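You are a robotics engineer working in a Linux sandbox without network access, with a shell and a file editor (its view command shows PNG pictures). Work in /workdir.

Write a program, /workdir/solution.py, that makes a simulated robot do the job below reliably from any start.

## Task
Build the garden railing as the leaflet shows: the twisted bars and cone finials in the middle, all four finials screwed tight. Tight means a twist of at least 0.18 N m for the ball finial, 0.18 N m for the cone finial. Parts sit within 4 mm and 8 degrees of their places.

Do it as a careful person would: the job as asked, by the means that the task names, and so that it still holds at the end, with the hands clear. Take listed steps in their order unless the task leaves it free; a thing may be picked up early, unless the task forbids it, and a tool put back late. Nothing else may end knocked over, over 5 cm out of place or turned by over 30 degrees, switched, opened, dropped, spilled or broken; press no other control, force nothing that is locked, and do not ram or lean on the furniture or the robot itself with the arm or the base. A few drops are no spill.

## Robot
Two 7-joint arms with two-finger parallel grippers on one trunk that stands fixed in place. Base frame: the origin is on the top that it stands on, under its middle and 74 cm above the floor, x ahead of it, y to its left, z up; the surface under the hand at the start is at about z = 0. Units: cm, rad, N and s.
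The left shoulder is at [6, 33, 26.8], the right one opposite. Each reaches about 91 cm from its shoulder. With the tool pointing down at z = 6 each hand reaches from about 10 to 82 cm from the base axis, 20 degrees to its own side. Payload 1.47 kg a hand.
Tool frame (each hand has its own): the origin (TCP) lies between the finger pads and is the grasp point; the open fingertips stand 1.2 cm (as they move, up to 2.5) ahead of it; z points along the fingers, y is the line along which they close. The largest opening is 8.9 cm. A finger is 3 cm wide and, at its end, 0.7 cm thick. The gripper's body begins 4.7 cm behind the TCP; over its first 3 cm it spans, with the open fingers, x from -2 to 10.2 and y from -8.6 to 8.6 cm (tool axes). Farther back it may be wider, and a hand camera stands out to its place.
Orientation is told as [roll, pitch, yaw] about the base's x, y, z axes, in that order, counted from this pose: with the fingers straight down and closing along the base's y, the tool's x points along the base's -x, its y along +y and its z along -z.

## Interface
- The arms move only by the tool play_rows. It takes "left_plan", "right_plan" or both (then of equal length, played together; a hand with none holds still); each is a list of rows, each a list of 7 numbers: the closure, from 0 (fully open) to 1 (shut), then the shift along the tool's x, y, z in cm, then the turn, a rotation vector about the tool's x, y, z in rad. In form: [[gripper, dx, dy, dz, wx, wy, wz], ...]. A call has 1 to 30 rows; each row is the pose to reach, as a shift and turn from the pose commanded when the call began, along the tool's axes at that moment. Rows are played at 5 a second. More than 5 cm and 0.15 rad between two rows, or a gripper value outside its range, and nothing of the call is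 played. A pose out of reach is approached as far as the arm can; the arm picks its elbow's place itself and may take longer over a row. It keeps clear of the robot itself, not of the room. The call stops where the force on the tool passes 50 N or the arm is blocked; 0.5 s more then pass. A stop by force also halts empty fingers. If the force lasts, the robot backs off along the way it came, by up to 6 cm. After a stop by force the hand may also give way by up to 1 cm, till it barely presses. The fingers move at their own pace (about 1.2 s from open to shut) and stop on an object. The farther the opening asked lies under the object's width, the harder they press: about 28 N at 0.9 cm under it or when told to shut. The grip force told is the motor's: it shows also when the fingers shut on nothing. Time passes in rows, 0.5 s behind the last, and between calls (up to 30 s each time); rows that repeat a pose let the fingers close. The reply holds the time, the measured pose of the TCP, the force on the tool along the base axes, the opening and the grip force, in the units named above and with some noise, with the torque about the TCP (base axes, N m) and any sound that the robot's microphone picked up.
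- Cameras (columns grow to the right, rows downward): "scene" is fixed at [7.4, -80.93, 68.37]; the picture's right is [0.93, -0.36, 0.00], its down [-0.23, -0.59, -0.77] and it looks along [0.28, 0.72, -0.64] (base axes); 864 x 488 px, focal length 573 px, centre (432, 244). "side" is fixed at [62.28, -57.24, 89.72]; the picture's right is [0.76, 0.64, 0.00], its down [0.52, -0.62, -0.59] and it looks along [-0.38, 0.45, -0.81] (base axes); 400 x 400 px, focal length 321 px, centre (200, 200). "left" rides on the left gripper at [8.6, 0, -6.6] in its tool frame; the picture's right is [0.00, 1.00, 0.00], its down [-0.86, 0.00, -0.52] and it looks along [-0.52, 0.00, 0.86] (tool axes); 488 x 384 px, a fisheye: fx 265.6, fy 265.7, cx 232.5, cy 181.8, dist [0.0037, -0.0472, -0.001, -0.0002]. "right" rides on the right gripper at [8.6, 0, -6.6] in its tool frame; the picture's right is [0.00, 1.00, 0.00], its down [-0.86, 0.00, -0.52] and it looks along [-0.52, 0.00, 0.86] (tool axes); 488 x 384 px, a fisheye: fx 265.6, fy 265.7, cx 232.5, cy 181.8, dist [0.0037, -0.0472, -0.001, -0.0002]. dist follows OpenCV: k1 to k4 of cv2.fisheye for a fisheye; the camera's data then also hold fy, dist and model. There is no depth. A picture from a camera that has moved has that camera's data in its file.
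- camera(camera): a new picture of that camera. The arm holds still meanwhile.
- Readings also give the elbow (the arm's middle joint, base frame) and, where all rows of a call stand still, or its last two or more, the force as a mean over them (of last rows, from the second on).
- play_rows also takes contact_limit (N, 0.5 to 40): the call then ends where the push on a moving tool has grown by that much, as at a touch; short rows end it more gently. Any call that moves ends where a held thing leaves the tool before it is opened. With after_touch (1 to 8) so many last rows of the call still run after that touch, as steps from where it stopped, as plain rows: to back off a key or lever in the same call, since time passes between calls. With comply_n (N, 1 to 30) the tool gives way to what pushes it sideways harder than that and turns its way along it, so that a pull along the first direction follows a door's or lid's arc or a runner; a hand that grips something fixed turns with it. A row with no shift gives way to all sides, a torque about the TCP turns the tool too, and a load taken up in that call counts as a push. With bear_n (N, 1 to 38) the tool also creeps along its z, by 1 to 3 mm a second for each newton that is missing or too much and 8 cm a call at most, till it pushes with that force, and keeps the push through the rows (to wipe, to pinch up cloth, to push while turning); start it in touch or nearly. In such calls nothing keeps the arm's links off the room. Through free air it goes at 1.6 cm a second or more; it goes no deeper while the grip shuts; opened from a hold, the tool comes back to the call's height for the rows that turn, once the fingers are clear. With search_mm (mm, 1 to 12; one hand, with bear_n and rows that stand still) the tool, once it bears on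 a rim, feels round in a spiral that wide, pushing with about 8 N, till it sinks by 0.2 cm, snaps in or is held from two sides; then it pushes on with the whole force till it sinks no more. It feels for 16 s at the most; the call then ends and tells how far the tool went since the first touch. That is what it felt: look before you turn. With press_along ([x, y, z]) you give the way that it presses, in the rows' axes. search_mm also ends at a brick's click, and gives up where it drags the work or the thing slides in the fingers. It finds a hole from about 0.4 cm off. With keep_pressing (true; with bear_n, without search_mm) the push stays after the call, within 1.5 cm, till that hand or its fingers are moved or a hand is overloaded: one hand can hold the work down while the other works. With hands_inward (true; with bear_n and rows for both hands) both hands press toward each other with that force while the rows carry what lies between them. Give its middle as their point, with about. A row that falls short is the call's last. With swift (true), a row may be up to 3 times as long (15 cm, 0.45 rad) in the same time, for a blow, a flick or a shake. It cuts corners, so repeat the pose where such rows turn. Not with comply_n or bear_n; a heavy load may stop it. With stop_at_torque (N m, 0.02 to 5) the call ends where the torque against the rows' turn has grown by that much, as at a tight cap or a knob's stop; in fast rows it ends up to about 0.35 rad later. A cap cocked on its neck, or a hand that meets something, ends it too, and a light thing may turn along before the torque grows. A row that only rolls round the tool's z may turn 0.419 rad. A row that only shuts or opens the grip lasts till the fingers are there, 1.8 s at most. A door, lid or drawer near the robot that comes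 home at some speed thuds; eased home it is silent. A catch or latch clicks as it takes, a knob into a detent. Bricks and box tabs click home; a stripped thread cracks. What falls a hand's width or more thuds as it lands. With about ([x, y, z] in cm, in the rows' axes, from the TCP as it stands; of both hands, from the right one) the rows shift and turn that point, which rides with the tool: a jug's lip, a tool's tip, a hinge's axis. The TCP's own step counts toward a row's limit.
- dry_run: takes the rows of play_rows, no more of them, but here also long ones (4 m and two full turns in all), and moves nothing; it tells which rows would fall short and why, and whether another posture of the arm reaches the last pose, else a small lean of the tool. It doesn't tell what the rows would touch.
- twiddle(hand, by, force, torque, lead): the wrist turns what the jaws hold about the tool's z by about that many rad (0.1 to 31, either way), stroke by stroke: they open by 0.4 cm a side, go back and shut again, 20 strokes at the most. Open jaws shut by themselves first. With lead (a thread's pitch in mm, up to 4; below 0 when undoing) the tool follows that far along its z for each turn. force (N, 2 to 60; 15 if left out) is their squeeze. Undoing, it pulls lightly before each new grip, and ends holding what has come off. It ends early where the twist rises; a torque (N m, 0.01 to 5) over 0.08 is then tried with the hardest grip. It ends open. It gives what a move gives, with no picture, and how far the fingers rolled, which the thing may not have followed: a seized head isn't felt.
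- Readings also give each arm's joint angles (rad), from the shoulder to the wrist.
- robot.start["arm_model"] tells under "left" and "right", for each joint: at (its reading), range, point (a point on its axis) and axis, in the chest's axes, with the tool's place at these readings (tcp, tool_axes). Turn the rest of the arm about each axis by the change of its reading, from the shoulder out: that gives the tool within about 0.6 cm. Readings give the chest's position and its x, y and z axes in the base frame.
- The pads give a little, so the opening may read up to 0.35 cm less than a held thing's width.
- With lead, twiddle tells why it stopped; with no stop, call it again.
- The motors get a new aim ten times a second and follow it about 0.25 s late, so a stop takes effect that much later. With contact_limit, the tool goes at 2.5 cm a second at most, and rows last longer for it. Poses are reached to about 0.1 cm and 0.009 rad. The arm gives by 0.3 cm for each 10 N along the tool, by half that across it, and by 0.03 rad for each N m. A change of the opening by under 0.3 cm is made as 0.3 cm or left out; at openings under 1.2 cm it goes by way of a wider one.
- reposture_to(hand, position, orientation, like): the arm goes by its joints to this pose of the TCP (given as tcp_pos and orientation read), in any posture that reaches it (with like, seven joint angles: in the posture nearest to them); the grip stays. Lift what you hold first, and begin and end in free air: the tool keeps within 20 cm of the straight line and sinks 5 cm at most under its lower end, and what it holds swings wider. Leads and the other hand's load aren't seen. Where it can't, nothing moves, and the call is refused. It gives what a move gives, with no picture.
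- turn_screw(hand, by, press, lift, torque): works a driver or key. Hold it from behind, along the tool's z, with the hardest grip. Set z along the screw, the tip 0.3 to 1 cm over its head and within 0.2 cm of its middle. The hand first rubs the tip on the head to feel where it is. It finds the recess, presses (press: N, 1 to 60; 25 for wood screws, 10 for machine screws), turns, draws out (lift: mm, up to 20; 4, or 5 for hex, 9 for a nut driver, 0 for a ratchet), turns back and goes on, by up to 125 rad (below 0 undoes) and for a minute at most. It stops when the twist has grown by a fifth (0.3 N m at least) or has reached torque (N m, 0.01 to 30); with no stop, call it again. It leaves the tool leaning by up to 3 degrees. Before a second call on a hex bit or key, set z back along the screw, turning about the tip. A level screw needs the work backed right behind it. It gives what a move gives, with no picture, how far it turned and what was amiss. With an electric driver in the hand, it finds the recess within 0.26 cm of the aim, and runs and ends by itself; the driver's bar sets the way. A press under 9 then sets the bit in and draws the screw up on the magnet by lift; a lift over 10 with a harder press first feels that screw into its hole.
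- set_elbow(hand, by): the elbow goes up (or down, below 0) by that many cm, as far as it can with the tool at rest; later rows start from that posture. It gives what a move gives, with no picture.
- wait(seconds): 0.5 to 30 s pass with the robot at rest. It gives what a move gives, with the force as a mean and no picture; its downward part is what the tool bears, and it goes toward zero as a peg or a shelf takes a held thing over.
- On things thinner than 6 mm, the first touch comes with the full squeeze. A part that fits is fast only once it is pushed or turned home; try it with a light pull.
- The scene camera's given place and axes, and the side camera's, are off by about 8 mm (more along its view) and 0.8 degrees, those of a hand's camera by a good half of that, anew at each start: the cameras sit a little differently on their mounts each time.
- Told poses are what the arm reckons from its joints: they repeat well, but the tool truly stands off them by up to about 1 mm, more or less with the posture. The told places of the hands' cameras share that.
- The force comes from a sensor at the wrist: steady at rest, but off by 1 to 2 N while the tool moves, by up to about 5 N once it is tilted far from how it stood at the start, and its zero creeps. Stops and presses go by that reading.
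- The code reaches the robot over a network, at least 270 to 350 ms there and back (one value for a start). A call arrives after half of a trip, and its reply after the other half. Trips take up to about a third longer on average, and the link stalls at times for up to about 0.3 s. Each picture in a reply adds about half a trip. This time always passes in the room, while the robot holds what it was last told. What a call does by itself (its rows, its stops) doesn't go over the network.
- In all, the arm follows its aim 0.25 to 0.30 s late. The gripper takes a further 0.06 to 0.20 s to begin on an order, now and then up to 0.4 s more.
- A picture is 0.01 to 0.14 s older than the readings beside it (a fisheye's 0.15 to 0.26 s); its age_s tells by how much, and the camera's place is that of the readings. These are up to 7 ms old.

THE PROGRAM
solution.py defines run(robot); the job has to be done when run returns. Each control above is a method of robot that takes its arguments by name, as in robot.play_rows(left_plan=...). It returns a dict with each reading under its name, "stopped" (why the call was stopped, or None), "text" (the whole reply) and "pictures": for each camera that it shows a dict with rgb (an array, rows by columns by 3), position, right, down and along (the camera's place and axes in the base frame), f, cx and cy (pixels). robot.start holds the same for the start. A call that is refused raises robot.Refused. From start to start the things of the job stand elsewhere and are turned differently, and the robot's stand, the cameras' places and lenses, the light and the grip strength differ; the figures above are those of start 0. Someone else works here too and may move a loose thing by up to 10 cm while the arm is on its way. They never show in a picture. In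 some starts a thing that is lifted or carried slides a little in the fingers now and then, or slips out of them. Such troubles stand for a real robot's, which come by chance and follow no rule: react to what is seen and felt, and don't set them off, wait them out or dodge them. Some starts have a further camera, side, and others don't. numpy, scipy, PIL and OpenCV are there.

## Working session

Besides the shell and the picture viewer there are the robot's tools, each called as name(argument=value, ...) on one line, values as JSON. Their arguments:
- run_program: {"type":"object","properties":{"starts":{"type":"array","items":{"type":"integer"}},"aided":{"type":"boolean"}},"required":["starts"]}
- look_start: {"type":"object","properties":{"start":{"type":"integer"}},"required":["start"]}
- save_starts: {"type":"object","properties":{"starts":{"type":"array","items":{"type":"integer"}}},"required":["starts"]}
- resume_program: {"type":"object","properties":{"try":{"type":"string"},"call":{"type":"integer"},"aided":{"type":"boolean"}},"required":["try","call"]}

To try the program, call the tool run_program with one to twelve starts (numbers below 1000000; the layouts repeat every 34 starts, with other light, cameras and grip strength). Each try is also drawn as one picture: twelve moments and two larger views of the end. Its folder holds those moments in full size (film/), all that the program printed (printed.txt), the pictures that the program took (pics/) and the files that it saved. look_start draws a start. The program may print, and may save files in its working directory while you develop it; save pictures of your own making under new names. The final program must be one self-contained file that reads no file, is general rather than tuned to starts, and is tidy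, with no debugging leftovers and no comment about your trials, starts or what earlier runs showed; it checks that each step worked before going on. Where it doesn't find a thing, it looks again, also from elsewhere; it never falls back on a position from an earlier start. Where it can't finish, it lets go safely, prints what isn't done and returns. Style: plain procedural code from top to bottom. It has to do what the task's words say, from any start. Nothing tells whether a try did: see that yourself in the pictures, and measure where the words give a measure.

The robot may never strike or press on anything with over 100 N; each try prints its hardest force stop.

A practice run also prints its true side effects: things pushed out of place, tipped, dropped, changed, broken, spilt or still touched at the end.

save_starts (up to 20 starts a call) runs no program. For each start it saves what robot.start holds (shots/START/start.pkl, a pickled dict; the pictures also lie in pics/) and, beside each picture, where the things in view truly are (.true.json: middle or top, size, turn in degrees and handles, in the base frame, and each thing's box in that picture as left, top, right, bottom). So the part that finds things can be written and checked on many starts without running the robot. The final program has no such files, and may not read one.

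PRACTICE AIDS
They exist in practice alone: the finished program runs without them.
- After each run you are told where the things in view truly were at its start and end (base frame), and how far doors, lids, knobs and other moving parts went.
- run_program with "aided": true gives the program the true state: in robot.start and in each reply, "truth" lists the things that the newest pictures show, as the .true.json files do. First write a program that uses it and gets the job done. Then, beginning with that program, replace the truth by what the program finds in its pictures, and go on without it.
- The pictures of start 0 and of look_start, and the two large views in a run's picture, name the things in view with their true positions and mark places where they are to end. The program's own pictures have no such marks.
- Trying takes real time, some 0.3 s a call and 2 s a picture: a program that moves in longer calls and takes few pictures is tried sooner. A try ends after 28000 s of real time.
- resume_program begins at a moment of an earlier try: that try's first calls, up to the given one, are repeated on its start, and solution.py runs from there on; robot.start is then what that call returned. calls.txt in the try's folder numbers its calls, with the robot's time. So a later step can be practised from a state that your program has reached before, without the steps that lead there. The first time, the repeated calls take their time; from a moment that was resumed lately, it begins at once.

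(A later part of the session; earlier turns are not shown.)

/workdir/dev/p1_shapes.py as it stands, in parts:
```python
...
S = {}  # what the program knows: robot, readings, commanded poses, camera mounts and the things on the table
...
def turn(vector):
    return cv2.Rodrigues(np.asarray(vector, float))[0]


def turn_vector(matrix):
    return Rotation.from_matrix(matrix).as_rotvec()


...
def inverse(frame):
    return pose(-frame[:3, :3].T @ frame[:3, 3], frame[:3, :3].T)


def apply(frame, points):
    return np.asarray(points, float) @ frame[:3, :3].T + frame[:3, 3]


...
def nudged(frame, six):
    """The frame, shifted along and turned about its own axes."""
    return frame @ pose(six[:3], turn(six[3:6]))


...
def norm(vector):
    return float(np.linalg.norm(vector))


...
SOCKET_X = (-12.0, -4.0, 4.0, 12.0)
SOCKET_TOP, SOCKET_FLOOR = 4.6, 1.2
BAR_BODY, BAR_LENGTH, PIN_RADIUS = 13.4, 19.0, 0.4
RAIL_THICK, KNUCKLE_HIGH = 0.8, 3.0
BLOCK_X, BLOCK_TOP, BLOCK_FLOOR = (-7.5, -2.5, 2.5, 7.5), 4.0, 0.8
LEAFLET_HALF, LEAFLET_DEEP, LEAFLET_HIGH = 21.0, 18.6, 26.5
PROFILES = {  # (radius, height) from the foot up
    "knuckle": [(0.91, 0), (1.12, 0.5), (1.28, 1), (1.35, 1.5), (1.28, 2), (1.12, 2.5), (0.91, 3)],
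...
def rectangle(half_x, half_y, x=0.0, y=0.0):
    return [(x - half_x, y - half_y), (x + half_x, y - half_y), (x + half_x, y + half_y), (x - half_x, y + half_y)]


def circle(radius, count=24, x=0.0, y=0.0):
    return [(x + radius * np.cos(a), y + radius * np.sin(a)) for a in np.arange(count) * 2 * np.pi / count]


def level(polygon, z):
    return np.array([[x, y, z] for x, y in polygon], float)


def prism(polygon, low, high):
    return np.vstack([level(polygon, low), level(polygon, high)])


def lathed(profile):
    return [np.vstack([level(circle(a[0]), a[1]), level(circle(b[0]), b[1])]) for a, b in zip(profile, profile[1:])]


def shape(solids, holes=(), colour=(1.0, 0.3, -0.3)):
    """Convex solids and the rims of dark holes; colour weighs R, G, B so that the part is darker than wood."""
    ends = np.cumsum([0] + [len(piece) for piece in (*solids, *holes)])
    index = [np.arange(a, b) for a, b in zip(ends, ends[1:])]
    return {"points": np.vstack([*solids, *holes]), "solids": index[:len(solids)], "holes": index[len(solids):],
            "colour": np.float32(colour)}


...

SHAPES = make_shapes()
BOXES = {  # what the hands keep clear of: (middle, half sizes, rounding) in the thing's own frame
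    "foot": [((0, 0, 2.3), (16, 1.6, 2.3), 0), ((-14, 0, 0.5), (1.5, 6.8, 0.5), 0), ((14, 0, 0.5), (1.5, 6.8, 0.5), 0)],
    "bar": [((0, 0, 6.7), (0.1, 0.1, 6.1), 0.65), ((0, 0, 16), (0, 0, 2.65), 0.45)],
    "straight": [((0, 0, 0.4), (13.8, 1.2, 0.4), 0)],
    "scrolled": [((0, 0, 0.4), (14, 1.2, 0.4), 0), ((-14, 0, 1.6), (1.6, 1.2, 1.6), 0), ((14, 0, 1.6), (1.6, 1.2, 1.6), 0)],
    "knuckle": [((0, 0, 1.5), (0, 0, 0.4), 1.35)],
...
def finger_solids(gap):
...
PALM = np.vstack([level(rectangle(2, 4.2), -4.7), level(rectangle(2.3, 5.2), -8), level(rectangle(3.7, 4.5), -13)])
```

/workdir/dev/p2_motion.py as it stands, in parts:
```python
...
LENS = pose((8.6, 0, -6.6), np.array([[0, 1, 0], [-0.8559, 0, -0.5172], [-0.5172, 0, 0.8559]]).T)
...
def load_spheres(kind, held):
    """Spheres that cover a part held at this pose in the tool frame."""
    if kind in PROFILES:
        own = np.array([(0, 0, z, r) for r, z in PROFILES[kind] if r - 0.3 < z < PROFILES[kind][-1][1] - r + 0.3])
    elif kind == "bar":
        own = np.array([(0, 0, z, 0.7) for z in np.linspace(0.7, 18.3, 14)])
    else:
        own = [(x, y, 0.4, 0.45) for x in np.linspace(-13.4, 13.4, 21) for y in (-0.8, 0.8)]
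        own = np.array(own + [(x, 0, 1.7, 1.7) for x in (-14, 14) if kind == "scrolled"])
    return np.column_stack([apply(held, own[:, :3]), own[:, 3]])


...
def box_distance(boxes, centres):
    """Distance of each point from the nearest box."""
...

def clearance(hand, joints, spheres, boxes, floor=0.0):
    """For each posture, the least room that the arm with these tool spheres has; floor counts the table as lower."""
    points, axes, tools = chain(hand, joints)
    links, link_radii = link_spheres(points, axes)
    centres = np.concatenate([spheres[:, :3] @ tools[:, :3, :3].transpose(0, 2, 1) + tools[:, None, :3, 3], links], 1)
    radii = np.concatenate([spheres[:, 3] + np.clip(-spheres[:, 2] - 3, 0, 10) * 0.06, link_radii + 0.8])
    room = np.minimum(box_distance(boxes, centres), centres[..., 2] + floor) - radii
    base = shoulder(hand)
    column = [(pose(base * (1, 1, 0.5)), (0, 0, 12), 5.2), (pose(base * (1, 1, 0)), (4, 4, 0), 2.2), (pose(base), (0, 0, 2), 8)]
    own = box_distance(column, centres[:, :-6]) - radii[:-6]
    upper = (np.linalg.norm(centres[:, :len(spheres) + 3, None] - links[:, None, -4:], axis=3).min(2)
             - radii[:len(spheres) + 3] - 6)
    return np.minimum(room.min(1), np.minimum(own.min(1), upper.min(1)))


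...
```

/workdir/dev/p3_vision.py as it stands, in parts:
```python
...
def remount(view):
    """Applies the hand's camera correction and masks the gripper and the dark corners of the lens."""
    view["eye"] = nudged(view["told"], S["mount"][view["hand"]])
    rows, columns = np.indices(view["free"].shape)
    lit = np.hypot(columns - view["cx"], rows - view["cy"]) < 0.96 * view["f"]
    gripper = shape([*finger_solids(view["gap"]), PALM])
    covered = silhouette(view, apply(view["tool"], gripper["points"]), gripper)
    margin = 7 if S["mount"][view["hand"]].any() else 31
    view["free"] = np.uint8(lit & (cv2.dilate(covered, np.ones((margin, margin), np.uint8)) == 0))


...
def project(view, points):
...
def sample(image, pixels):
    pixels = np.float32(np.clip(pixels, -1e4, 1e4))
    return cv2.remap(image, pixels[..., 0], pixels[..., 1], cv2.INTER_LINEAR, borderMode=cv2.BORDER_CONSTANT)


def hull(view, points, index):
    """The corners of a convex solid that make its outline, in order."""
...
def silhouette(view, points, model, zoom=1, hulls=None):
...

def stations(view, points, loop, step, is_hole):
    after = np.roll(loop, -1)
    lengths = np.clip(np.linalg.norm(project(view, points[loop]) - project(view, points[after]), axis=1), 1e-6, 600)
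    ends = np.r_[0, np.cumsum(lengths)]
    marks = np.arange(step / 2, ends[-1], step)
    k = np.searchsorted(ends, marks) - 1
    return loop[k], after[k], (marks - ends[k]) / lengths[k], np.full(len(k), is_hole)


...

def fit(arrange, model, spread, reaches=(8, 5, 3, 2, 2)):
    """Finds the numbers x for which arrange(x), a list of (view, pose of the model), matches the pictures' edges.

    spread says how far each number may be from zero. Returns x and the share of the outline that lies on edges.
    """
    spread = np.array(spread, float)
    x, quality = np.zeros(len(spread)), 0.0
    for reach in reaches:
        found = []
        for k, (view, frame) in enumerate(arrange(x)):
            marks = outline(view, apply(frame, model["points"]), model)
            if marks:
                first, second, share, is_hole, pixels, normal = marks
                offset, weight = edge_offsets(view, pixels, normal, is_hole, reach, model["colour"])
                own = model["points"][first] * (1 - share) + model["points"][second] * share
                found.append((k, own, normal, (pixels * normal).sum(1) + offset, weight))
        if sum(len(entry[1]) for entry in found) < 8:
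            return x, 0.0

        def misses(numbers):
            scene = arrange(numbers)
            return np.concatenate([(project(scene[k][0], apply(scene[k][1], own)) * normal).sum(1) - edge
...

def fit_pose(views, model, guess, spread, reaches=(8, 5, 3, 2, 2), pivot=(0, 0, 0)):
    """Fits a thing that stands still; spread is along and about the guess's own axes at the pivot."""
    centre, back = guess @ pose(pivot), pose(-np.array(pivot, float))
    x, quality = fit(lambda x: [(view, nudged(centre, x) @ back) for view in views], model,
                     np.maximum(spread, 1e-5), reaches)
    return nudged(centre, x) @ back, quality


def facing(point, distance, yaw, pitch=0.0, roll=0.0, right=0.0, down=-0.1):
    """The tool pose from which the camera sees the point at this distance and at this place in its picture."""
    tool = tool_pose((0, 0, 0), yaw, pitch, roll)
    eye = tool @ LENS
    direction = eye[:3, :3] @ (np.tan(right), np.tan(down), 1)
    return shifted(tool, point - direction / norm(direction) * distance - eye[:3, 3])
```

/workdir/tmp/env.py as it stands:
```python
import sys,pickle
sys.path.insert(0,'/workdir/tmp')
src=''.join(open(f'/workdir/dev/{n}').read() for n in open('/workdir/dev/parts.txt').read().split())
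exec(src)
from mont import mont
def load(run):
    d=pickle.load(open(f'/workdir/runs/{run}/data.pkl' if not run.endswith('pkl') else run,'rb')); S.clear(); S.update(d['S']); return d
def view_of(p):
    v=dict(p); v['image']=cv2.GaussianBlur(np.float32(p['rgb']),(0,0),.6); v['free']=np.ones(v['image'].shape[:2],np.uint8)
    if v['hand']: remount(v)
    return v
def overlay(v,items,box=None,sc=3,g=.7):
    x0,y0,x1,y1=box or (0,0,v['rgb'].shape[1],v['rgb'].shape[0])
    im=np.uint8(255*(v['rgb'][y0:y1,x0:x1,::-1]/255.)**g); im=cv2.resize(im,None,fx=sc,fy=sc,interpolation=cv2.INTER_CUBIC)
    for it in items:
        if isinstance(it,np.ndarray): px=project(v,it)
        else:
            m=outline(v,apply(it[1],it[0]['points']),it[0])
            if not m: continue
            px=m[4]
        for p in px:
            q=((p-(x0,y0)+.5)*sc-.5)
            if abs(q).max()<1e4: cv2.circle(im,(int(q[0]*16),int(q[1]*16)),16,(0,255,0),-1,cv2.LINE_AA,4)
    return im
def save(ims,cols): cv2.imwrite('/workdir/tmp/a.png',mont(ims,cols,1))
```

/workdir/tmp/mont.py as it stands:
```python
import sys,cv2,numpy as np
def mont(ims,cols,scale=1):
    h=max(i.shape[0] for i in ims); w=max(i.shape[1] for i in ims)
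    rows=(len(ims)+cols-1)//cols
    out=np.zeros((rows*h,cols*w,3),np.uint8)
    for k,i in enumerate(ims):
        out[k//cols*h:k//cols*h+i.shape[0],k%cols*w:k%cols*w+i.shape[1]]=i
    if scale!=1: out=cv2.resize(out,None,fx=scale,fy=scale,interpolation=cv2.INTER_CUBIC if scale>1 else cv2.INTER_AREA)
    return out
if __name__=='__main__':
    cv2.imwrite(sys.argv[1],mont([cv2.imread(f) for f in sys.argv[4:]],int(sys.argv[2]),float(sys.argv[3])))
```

View /workdir/tmp/a.png

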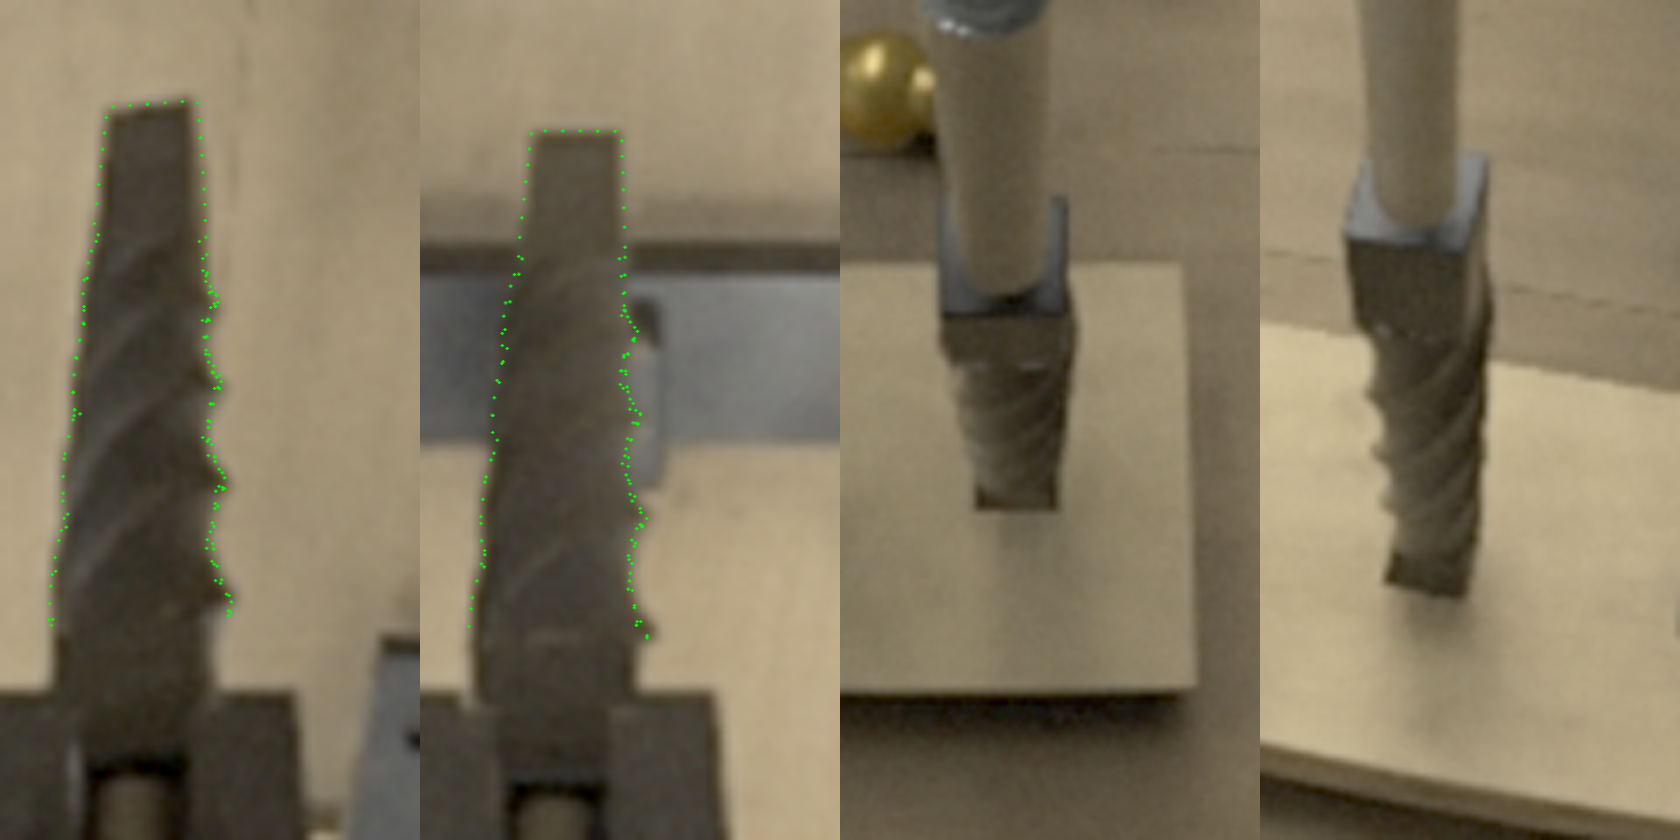

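```bash
cd /workdir; python3 - <<'EOF'
import json,glob,pickle,numpy as np
T={}
for s in range(34):
    seen={}
    for f in sorted(glob.glob(f'shots/{s}/pics/*.true.json')):
        for t in json.load(open(f))['things']: seen[(t['name'],tuple(t['centre']))]=t
    T[s]=list(seen.values())
    g=lambda n:[t for t in T[s] if t['name']==n]
    f=g('foot rail')[0]; l=g('railing leaflet'); sc=g('scrolled rail')[0]; st=g('straight rail')[0]; b=g('plain bar')
    print(s,len(T[s]),'F',f['centre'][:2],int(f['yaw']),'L',(l[0]['centre'][:2],int(l[0]['yaw'])) if l else None,'B',np.mean([x['centre'][:2] for x in b],0).round(),int(b[0]['yaw']),'St',st['centre'],st['tilt'],'Sc',sc['centre'],int(sc['yaw']),sc['tilt'],'ly',sum(t['tilt']>20 for t in T[s] if 'finial' in t['name']))
pickle.dump(T,open('data/truth.pkl','wb'))
EOF
```

```text
0 16 F [28.2, 1.2] -176 L None B [42. 31.] -91 St [38.4, -28.4, 1.6] 0 Sc [50.2, -27.6, 1.6] 77 0 ly 4
1 16 F [27.6, -2.4] 165 L None B [42. 24.] -125 St [39.1, -35.0, 1.6] 0 Sc [48.0, -45.6, 1.6] 96 0 ly 3
2 16 F [28.2, -7.7] -89 L None B [44. 14.] -93 St [42.9, -37.2, 1.6] 0 Sc [18.2, -52.3, 1.6] 88 0 ly 2
3 16 F [22.9, -8.4] -176 L ([61.2, -16.5], -96) B [44. 18.] -96 St [38.5, -41.8, 1.6] 0 Sc [44.9, -42.0, 2.8] -91 0 ly 3
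4 16 F [23.5, -12.0] -90 L None B [43.  5.] -86 St [36.8, -36.5, 1.6] 0 Sc [43.1, -35.4, 2.8] -80 0 ly 3
5 16 F [28.5, -7.0] -90 L None B [39. 20.] -77 St [43.7, -27.6, 1.6] 0 Sc [52.5, -12.5, 1.6] 91 0 ly 3
6 16 F [28.5, -17.0] -90 L None B [43. -1.] -81 St [39.5, -42.1, 1.6] 0 Sc [48.3, -31.2, 2.0] 97 40 ly 3
7 16 F [22.7, -27.0] 86 L None B [41. 14.] -123 St [40.1, -47.8, 1.6] 0 Sc [46.5, -48.1, 2.8] -92 0 ly 2
8 16 F [24.5, -1.0] 4 L None B [37. 23.] -66 St [31.9, -37.5, 1.6] 0 Sc [42.4, -27.3, 2.5] 75 4 ly 1
9 16 F [32.3, -0.2] -177 L None B [35. 22.] -90 St [38.3, -39.9, 1.6] 0 Sc [41.6, -29.6, 2.7] -72 5 ly 3
10 16 F [23.5, -2.0] -90 L None B [41. 25.] -58 St [36.0, -25.8, 1.6] 0 Sc [46.7, -26.8, 1.6] 93 0 ly 4
11 16 F [27.8, -15.7] -12 L None B [37.  7.] -60 St [38.6, -42.3, 1.6] 0 Sc [28.0, -66.5, 1.6] 87 0 ly 3
12 16 F [26.3, -9.3] 88 L None B [44. 18.] -82 St [46.2, -25.9, 1.6] 0 Sc [50.6, -29.4, 2.8] -95 0 ly 2
13 16 F [26.8, -5.8] 176 L None B [42. 14.] -127 St [35.5, -36.9, 1.6] 0 Sc [41.4, -39.4, 2.8] -113 0 ly 4
14 16 F [36.8, -0.9] -175 L None B [38. 22.] -82 St [29.9, -40.9, 1.6] 0 Sc [36.2, -39.9, 2.8] -81 0 ly 3
15 16 F [26.1, -6.7] -13 L None B [47. 20.] -100 St [37.6, -37.4, 1.6] 0 Sc [44.0, -36.8, 2.8] -85 0 ly 2
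16 16 F [26.2, -12.2] 0 L None B [44. 12.] -106 St [43.6, -39.4, 1.6] 0 Sc [34.2, -54.5, 1.6] -92 0 ly 4
17 16 F [42.0, 15.6] -171 L ([41.5, -36.6], -180) B [ 70. -15.] 167 St [24.0, -8.2, 1.6] 0 Sc [6.7, 16.6, 1.6] 18 0 ly 2
18 16 F [21.8, -6.9] -89 L None B [37. 11.] -104 St [39.2, -34.9, 1.6] 0 Sc [45.6, -34.6, 2.8] -87 0 ly 2
19 16 F [31.4, -1.7] 159 L None B [40. 24.] -102 St [42.4, -36.0, 1.6] 0 Sc [51.3, -43.0, 2.8] 92 1 ly 1
20 16 F [26.8, -9.3] -90 L None B [45. 23.] -80 St [39.2, -28.6, 1.6] 0 Sc [43.1, -4.2, 1.6] 97 0 ly 2
21 16 F [30.9, -13.7] -3 L None B [41. 13.] -105 St [33.5, -44.0, 1.6] 0 Sc [39.9, -43.9, 2.8] -89 0 ly 2
22 16 F [25.6, -18.3] -95 L None B [39. 15.] -79 St [38.9, -42.1, 1.6] 0 Sc [50.4, -30.8, 1.6] -89 0 ly 3
23 16 F [31.6, -17.4] -5 L None B [40.  8.] -118 St [39.0, -42.8, 1.6] 0 Sc [45.4, -43.6, 2.8] -97 0 ly 4
24 16 F [30.0, -10.0] 178 L None B [37.  8.] -73 St [36.9, -46.6, 1.6] 0 Sc [43.3, -47.1, 2.8] -95 0 ly 2
25 16 F [26.6, 24.1] -87 L None B [48. 45.] -76 St [39.8, 5.6, 1.6] 0 Sc [50.4, 11.6, 2.0] -77 32 ly 0
26 16 F [28.2, -6.4] 172 L ([65.5, -13.2], -88) B [38. 18.] -87 St [42.1, -38.6, 1.6] 0 Sc [48.4, -37.2, 2.8] -78 0 ly 2
27 16 F [19.6, -12.2] -92 L None B [45. 17.] -85 St [37.1, -23.7, 1.6] 0 Sc [47.0, -12.2, 2.4] 79 4 ly 1
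28 16 F [34.8, 2.6] 175 L None B [45. 30.] -60 St [36.1, -27.9, 1.6] 0 Sc [45.1, -28.9, 2.4] -107 3 ly 2
29 16 F [28.5, -17.0] -90 L None B [34. 14.] -93 St [42.1, -39.5, 1.6] 0 Sc [48.5, -42.0, 2.8] 91 0 ly 1
30 16 F [23.5, -12.0] -90 L None B [38. 17.] -119 St [39.6, -34.3, 1.6] 0 Sc [46.2, -27.8, 2.8] 95 0 ly 4
31 16 F [24.9, 8.5] 4 L ([59.7, 2.9], -87) B [42. 28.] -79 St [26.8, -17.9, 1.6] 0 Sc [32.8, -20.3, 2.8] -112 0 ly 3
32 16 F [27.0, 5.0] -95 L ([58.6, 12.0], -88) B [41. 34.] -86 St [41.7, -26.2, 1.6] 0 Sc [30.7, -37.6, 1.6] -93 0 ly 1
33 16 F [37.4, -8.0] 0 L None B [38.  9.] -88 St [33.1, -36.6, 1.6] 0 Sc [39.1, -34.4, 2.8] -70 0 ly 3
```

```bash
cd /workdir; python3 - <<'EOF'
s=open('dev/p1_shapes.py').read()
a=s.index('def shape(solids'); b=s.index('SHAPES = make_shapes()')
new='''def shape(solids, holes=(), colours=None):
    """Convex solids, and holes as (rim, lower rim or None); a solid's colour weighs R, G, B to set it off from wood."""
    pieces = [*solids, *[rim for hole in holes for rim in hole if rim is not None]]
    ends = np.cumsum([0] + [len(piece) for piece in pieces])
    index = iter(np.arange(a, b) for a, b in zip(ends, ends[1:]))
    colours = list(colours or [IRON] * len(solids)) + [GREY] * (len(pieces) - len(solids))
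    return {"points": np.vstack(pieces), "solids": [next(index) for _ in solids],
            "holes": [[None if rim is None else next(index) for rim in hole] for hole in holes],
            "colours": np.repeat(np.float32(colours), np.diff(ends), axis=0)}


def joined(parts):
    """One shape from (shape, pose) pairs, without their holes."""
    return shape([apply(frame, model["points"][index]) for model, frame in parts for index in model["solids"]], (),
                 [model["colours"][index[0]] for model, _ in parts for index in model["solids"]])


def make_shapes():
    feet = [prism([(x - 1.48, -5), (x, -6.77), (x + 1.48, -5), (x + 1.48, 5), (x, 6.77), (x - 1.48, 5)], 0, 0.9)
            for x in (-14.04, 14.04)]
    sockets = [prism(rectangle(1.3, 1.3, x), 2.6, SOCKET_TOP) for x in SOCKET_X]
    rail_holes = [(level(circle(0.48, 16, x), RAIL_THICK), level(circle(0.48, 16, x), 0)) for x in SOCKET_X]
    scrolls = [prism(SCROLL, -1.2, 1.2)[:, [0, 2, 1]] * (side, 1, 1) for side in (1, -1)]
    square = rectangle(0.6, 0.6)
    rings = [level(rectangle(0.53, 0.53), 4.2 + k / 2) @ turn((0, 0, k * np.pi / 8)).T for k in range(17)]
    twist = [prism(square, 0, 4.2), prism(square, 12.2, BAR_BODY), *[np.vstack(pair) for pair in zip(rings, rings[1:])]]
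    pin = [prism(circle(PIN_RADIUS, 16), BAR_BODY, BAR_LENGTH - 1), prism(circle(PIN_RADIUS, 20), BAR_LENGTH - 1, BAR_LENGTH)]
    shapes = {
        "foot": shape([prism(rectangle(16, 1.6), 0.9, 2.6), *feet, *sockets],
                      [(level(rectangle(0.68, 0.68, x), SOCKET_TOP), None) for x in SOCKET_X]),
        "plain": shape([prism(square, 0, BAR_BODY), *pin], (), [IRON, MIRROR, STEEL]),
        "twisted": shape([*twist, *pin], (), [IRON] * len(twist) + [MIRROR, STEEL]),
        "straight": shape([prism(rectangle(13.8, 1.2), 0, RAIL_THICK)], rail_holes),
        "scrolled": shape([prism(rectangle(13.9, 1.2), 0, RAIL_THICK), *scrolls], rail_holes),
        "block": shape([prism(rectangle(10.5, 3.75), 0, BLOCK_TOP)], (), [(-0.4, -0.5, -0.1)]),
    }
    for kind, profile in PROFILES.items():
        holes = [(level(circle(0.46), KNUCKLE_HIGH), None)] if kind == "knuckle" else []
        shapes[kind] = shape(lathed(profile), holes, [COPPER if kind == "knuckle" else BRASS] * (len(profile) - 1))
    return shapes


'''
s=s[:a]+new+s[b:]
s=s.replace('''PROFILES = {''','''SCROLL = [(13.9, 0), (14.7, 0.2), (15.3, 0.75), (15.6, 1.6), (15.45, 2.4), (14.95, 2.95), (14.3, 3.17), (13.7, 2.95),
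          (13.3, 2.45), (13.2, 2)]
IRON, STEEL, COPPER, BRASS = (1, 0.3, -0.3), (1.3, 0, -1.5), (-0.7, 1.2, 0.8), (0, -0.25, 1.6)
MIRROR, GREY = (0, 0, 0), (0.6, 0.7, 0.7)
BARS, RAILS, FINIALS = ("twisted", "plain"), ("straight", "scrolled"), ("cone", "ball")
PROFILES = {''',1)
s=s.replace('''    "bar": [((0, 0, 6.7), (0.1, 0.1, 6.1), 0.65), ((0, 0, 16), (0, 0, 2.65), 0.45)],
''','''    **{kind: [((0, 0, 6.7), (0.1, 0.1, 6.1), 0.65), ((0, 0, 16), (0, 0, 2.65), 0.45)] for kind in BARS},
''')
s=s.replace('''((-14, 0, 1.6), (1.6, 1.2, 1.6), 0), ((14, 0, 1.6), (1.6, 1.2, 1.6), 0)]''','''*[((x, 0, 1.6), (1.2, 1.2, 1.6), 0) for x in (-14.4, 14.4)]]''')
open('dev/p1_shapes.py','w').write(s)

s=open('dev/p2_motion.py').read()
s=s.replace('elif kind == "bar":','elif kind in BARS:')
s=s.replace('''def clearance(hand, joints, spheres, boxes, floor=0.0):
    """For each posture, the least room that the arm with these tool spheres has; floor counts the table as lower."""''','''def clearance(hand, joints, spheres, boxes, floor=0.0):
    """For each posture, the least room of the arm with these tool spheres; floor lowers the table for the fingers."""''')
s=s.replace('''    room = np.minimum(box_distance(boxes, centres), centres[..., 2] + floor) - radii
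''','''    lowered = floor * np.concatenate([spheres[:, 2] > -2.2, np.zeros(len(link_radii))])
    room = np.minimum(box_distance(boxes, centres), centres[..., 2] + lowered) - radii
''')
open('dev/p2_motion.py','w').write(s)

s=open('dev/p3_vision.py').read()
a=s.index('def stations('); b=s.index('def fit(arrange')
new='''def covered(view, parts, margin=5):
    """The picture's pixels on or next to the given (shape, pose) pairs."""
    mask = np.zeros_like(view["free"])
    for model, frame in parts:
        mask |= silhouette(view, apply(frame, model["points"]), model)
    return cv2.dilate(mask, np.ones((margin, margin), np.uint8)) > 0


def without(view, parts):
    return dict(view, free=np.uint8((view["free"] > 0) & ~covered(view, parts)))


def stations(view, points, loop, step):
    """Evenly spaced places round a loop of corners: (corner, next corner, share, pixel, outward normal)."""
    after = np.roll(loop, -1)
    lengths = np.clip(np.linalg.norm(project(view, points[loop]) - project(view, points[after]), axis=1), 1e-6, 600)
    ends = np.r_[0, np.cumsum(lengths)]
    marks = np.arange(step / 2, ends[-1], step)
    k = np.searchsorted(ends, marks) - 1
    first, second, share = loop[k], after[k], ((marks - ends[k]) / lengths[k])[:, None]
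    places = points[first] + (points[second] - points[first]) * share
    pixels = project(view, places)
    tangent = project(view, places + (points[second] - points[first]) * 1e-3) - pixels
    return first, second, share, pixels, tangent[:, ::-1] * (1, -1) / np.maximum(np.hypot(*tangent.T), 1e-12)[:, None]


def within(polygon, pixels, margin):
    return np.array([cv2.pointPolygonTest(polygon, tuple(map(float, pixel)), True) > margin for pixel in pixels], bool)


def outline(view, points, model, step=2.5):
    """Stations on the visible outline and hole rims, each with the colour that rises outward across its edge."""
    hulls = [hull(view, points, index) for index in model["solids"]]
    pieces = [stations(view, points, corners, step) for corners in hulls if corners is not None]
    if not sum(len(piece[0]) for piece in pieces):
        return None
    marks = [np.concatenate(column) for column in zip(*pieces)]
    outside = marks[3][:, None] + marks[4][:, None] * np.array([[1.2], [3.0]])
    seen = sample(silhouette(view, points, model, 2, hulls), outside * 2 + 0.5).max(1) == 0
    pieces = [(*marks, model["colours"][marks[0]] * seen[:, None])]
    for rim, lower in model["holes"]:
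        mouth = np.float32(project(view, points[rim]))
        if cv2.contourArea(mouth, True) > -8:
            continue
        marks, sign = stations(view, points, rim[::-1], step * 0.6), 1
        if lower is not None and view["eye"][2, 3] < 14 + points[rim[0], 2] and points[lower[0], 2] > 3:
            sign = np.where(within(np.float32(project(view, points[lower])), marks[3], 0), -1, 1)[:, None]
            below = stations(view, points, lower[::-1], step * 0.6)
            pieces.append((*below, -model["colours"][below[0]] * within(mouth, below[3], 1)[:, None]))
        pieces.append((*marks, model["colours"][marks[0]] * sign))
    marks = [np.concatenate(column) for column in zip(*pieces)]
    seen = marks[5].any(1) & (sample(view["free"], marks[3][:, None] + marks[4][:, None] * np.array([[-2.0], [3.0]])).min(1) > 0)
    return [column[seen] for column in marks] if seen.any() else None


def edge_offsets(view, pixels, normal, colours, reach):
    """How far along each normal the picture's edge lies, and how clear it is (0 to 1)."""
    offsets = np.arange(-reach - 1, reach + 1.01, 0.5)
    value = np.einsum("nkc,nc->nk", sample(view["image"], pixels[:, None] + normal[:, None] * offsets[:, None]), colours)
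    slope, offsets = value[:, 2:] - value[:, :-2], offsets[1:-1]
    peaks = (slope[:, 1:-1] >= slope[:, 2:]) & (slope[:, 1:-1] >= slope[:, :-2])
    score = slope[:, 1:-1] * np.exp(-0.5 * (offsets[1:-1] / reach) ** 2) * peaks
    k, rows = score.argmax(1) + 1, np.arange(len(score))
    before, peak, after = slope[rows, k - 1], slope[rows, k], slope[rows, k + 1]
    fine = np.clip(0.5 * (before - after) / np.minimum(before - 2 * peak + after, -1e-6), -1, 1)
    return offsets[k] + 0.5 * fine, np.clip(peak / 10, 0, 1) * (score.max(1) > 2.5)


'''
s=s[:a]+new+s[b:]
s=s.replace('''                first, second, share, is_hole, pixels, normal = marks
                offset, weight = edge_offsets(view, pixels, normal, is_hole, reach, model["colour"])''','''                first, second, share, pixels, normal, colours = marks
                offset, weight = edge_offsets(view, pixels, normal, colours, reach)''')
a=s.index('def fit_pose('); b=s.index('def facing(')
s=s[:a]+'''def fit_pose(views, model, guess, spread, reaches=(8, 5, 3, 2, 2), about=None):
    """Fits a thing that stands still; spread is along and round the axes of the pose about (its own, if left out)."""
    about = guess if about is None else about
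    own = inverse(about) @ guess
    x, quality = fit(lambda x: [(view, nudged(about, x) @ own) for view in views], model, np.maximum(spread, 1e-5), reaches)
    return nudged(about, x) @ own, quality


'''+s[b:]
s=s.replace('''    gripper = shape([*finger_solids(view["gap"]), PALM])
    covered = silhouette(view, apply(view["tool"], gripper["points"]), gripper)
    margin = 7 if S["mount"][view["hand"]].any() else 31
    view["free"] = np.uint8(lit & (cv2.dilate(covered, np.ones((margin, margin), np.uint8)) == 0))
''','''    gripper = [(shape([*finger_solids(view["gap"]), PALM]), view["tool"])]
    view["free"] = np.uint8(lit & ~covered(view, gripper, 5 if S["mount"][view["hand"]].any() else 31))
''')
open('dev/p3_vision.py','w').write(s)
s=open('tmp/env.py').read().replace('px=m[4]','px=m[3]'); open('tmp/env.py','w').write(s)
EOF
python3 - <<'EOF'
exec(open('/workdir/tmp/env.py').read())
d=pickle.load(open('/workdir/runs/006_start0/data.pkl','rb'))
for p in d['pics']:
    if 'after' in p:
        a=inverse(p['after'])@p['told']; b=inverse(p['tool'])@p['told']
        print(p['hand'],a[:3,3],turn_vector(LENS[:3,:3].T@a[:3,:3]),'|',b[:3,3])
print(d['S']['mount'])
EOF
```

```text
right [ 8.596  0.024 -6.612] [ 0.     0.    -0.001] | [ 8.634  0.012 -6.615]
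right [ 8.612 -0.014 -6.582] [-0.     0.    -0.001] | [ 8.565 -0.051 -6.577]
right [ 8.637 -0.001 -6.553] [ 0.     0.    -0.001] | [ 8.637 -0.042 -6.519]
right [ 8.663  0.011 -6.559] [-0.001 -0.    -0.002] | [ 8.675  0.001 -6.576]
right [ 8.672  0.04  -6.567] [ 0.001  0.    -0.001] | [ 8.645  0.05  -6.547]
right [ 8.643 -0.03  -6.561] [ 0.001  0.    -0.001] | [ 8.623 -0.044 -6.554]
left [ 8.702 -0.058 -6.682] [-0.    -0.001 -0.001] | [ 8.706 -0.068 -6.691]
left [ 8.659 -0.098 -6.711] [-0.     0.001 -0.   ] | [ 8.66  -0.088 -6.701]
left [ 8.719  0.022 -6.651] [ 0.001  0.    -0.001] | [ 8.726  0.009 -6.653]
left [ 8.676  0.051 -6.676] [ 0.     0.    -0.002] | [ 8.653  0.035 -6.678]
left [ 8.665  0.041 -6.68 ] [ 0.     0.    -0.002] | [ 8.652  0.035 -6.65 ]
left [ 8.601 -0.023 -6.715] [-0.     0.    -0.001] | [ 8.627 -0.019 -6.727]
{'left': array([ 0.365,  0.379, -0.63 ,  0.005,  0.006,  0.004]), 'right': array([ 0.188, -0.353,  0.   , -0.   ,  0.003,  0.005])}
```

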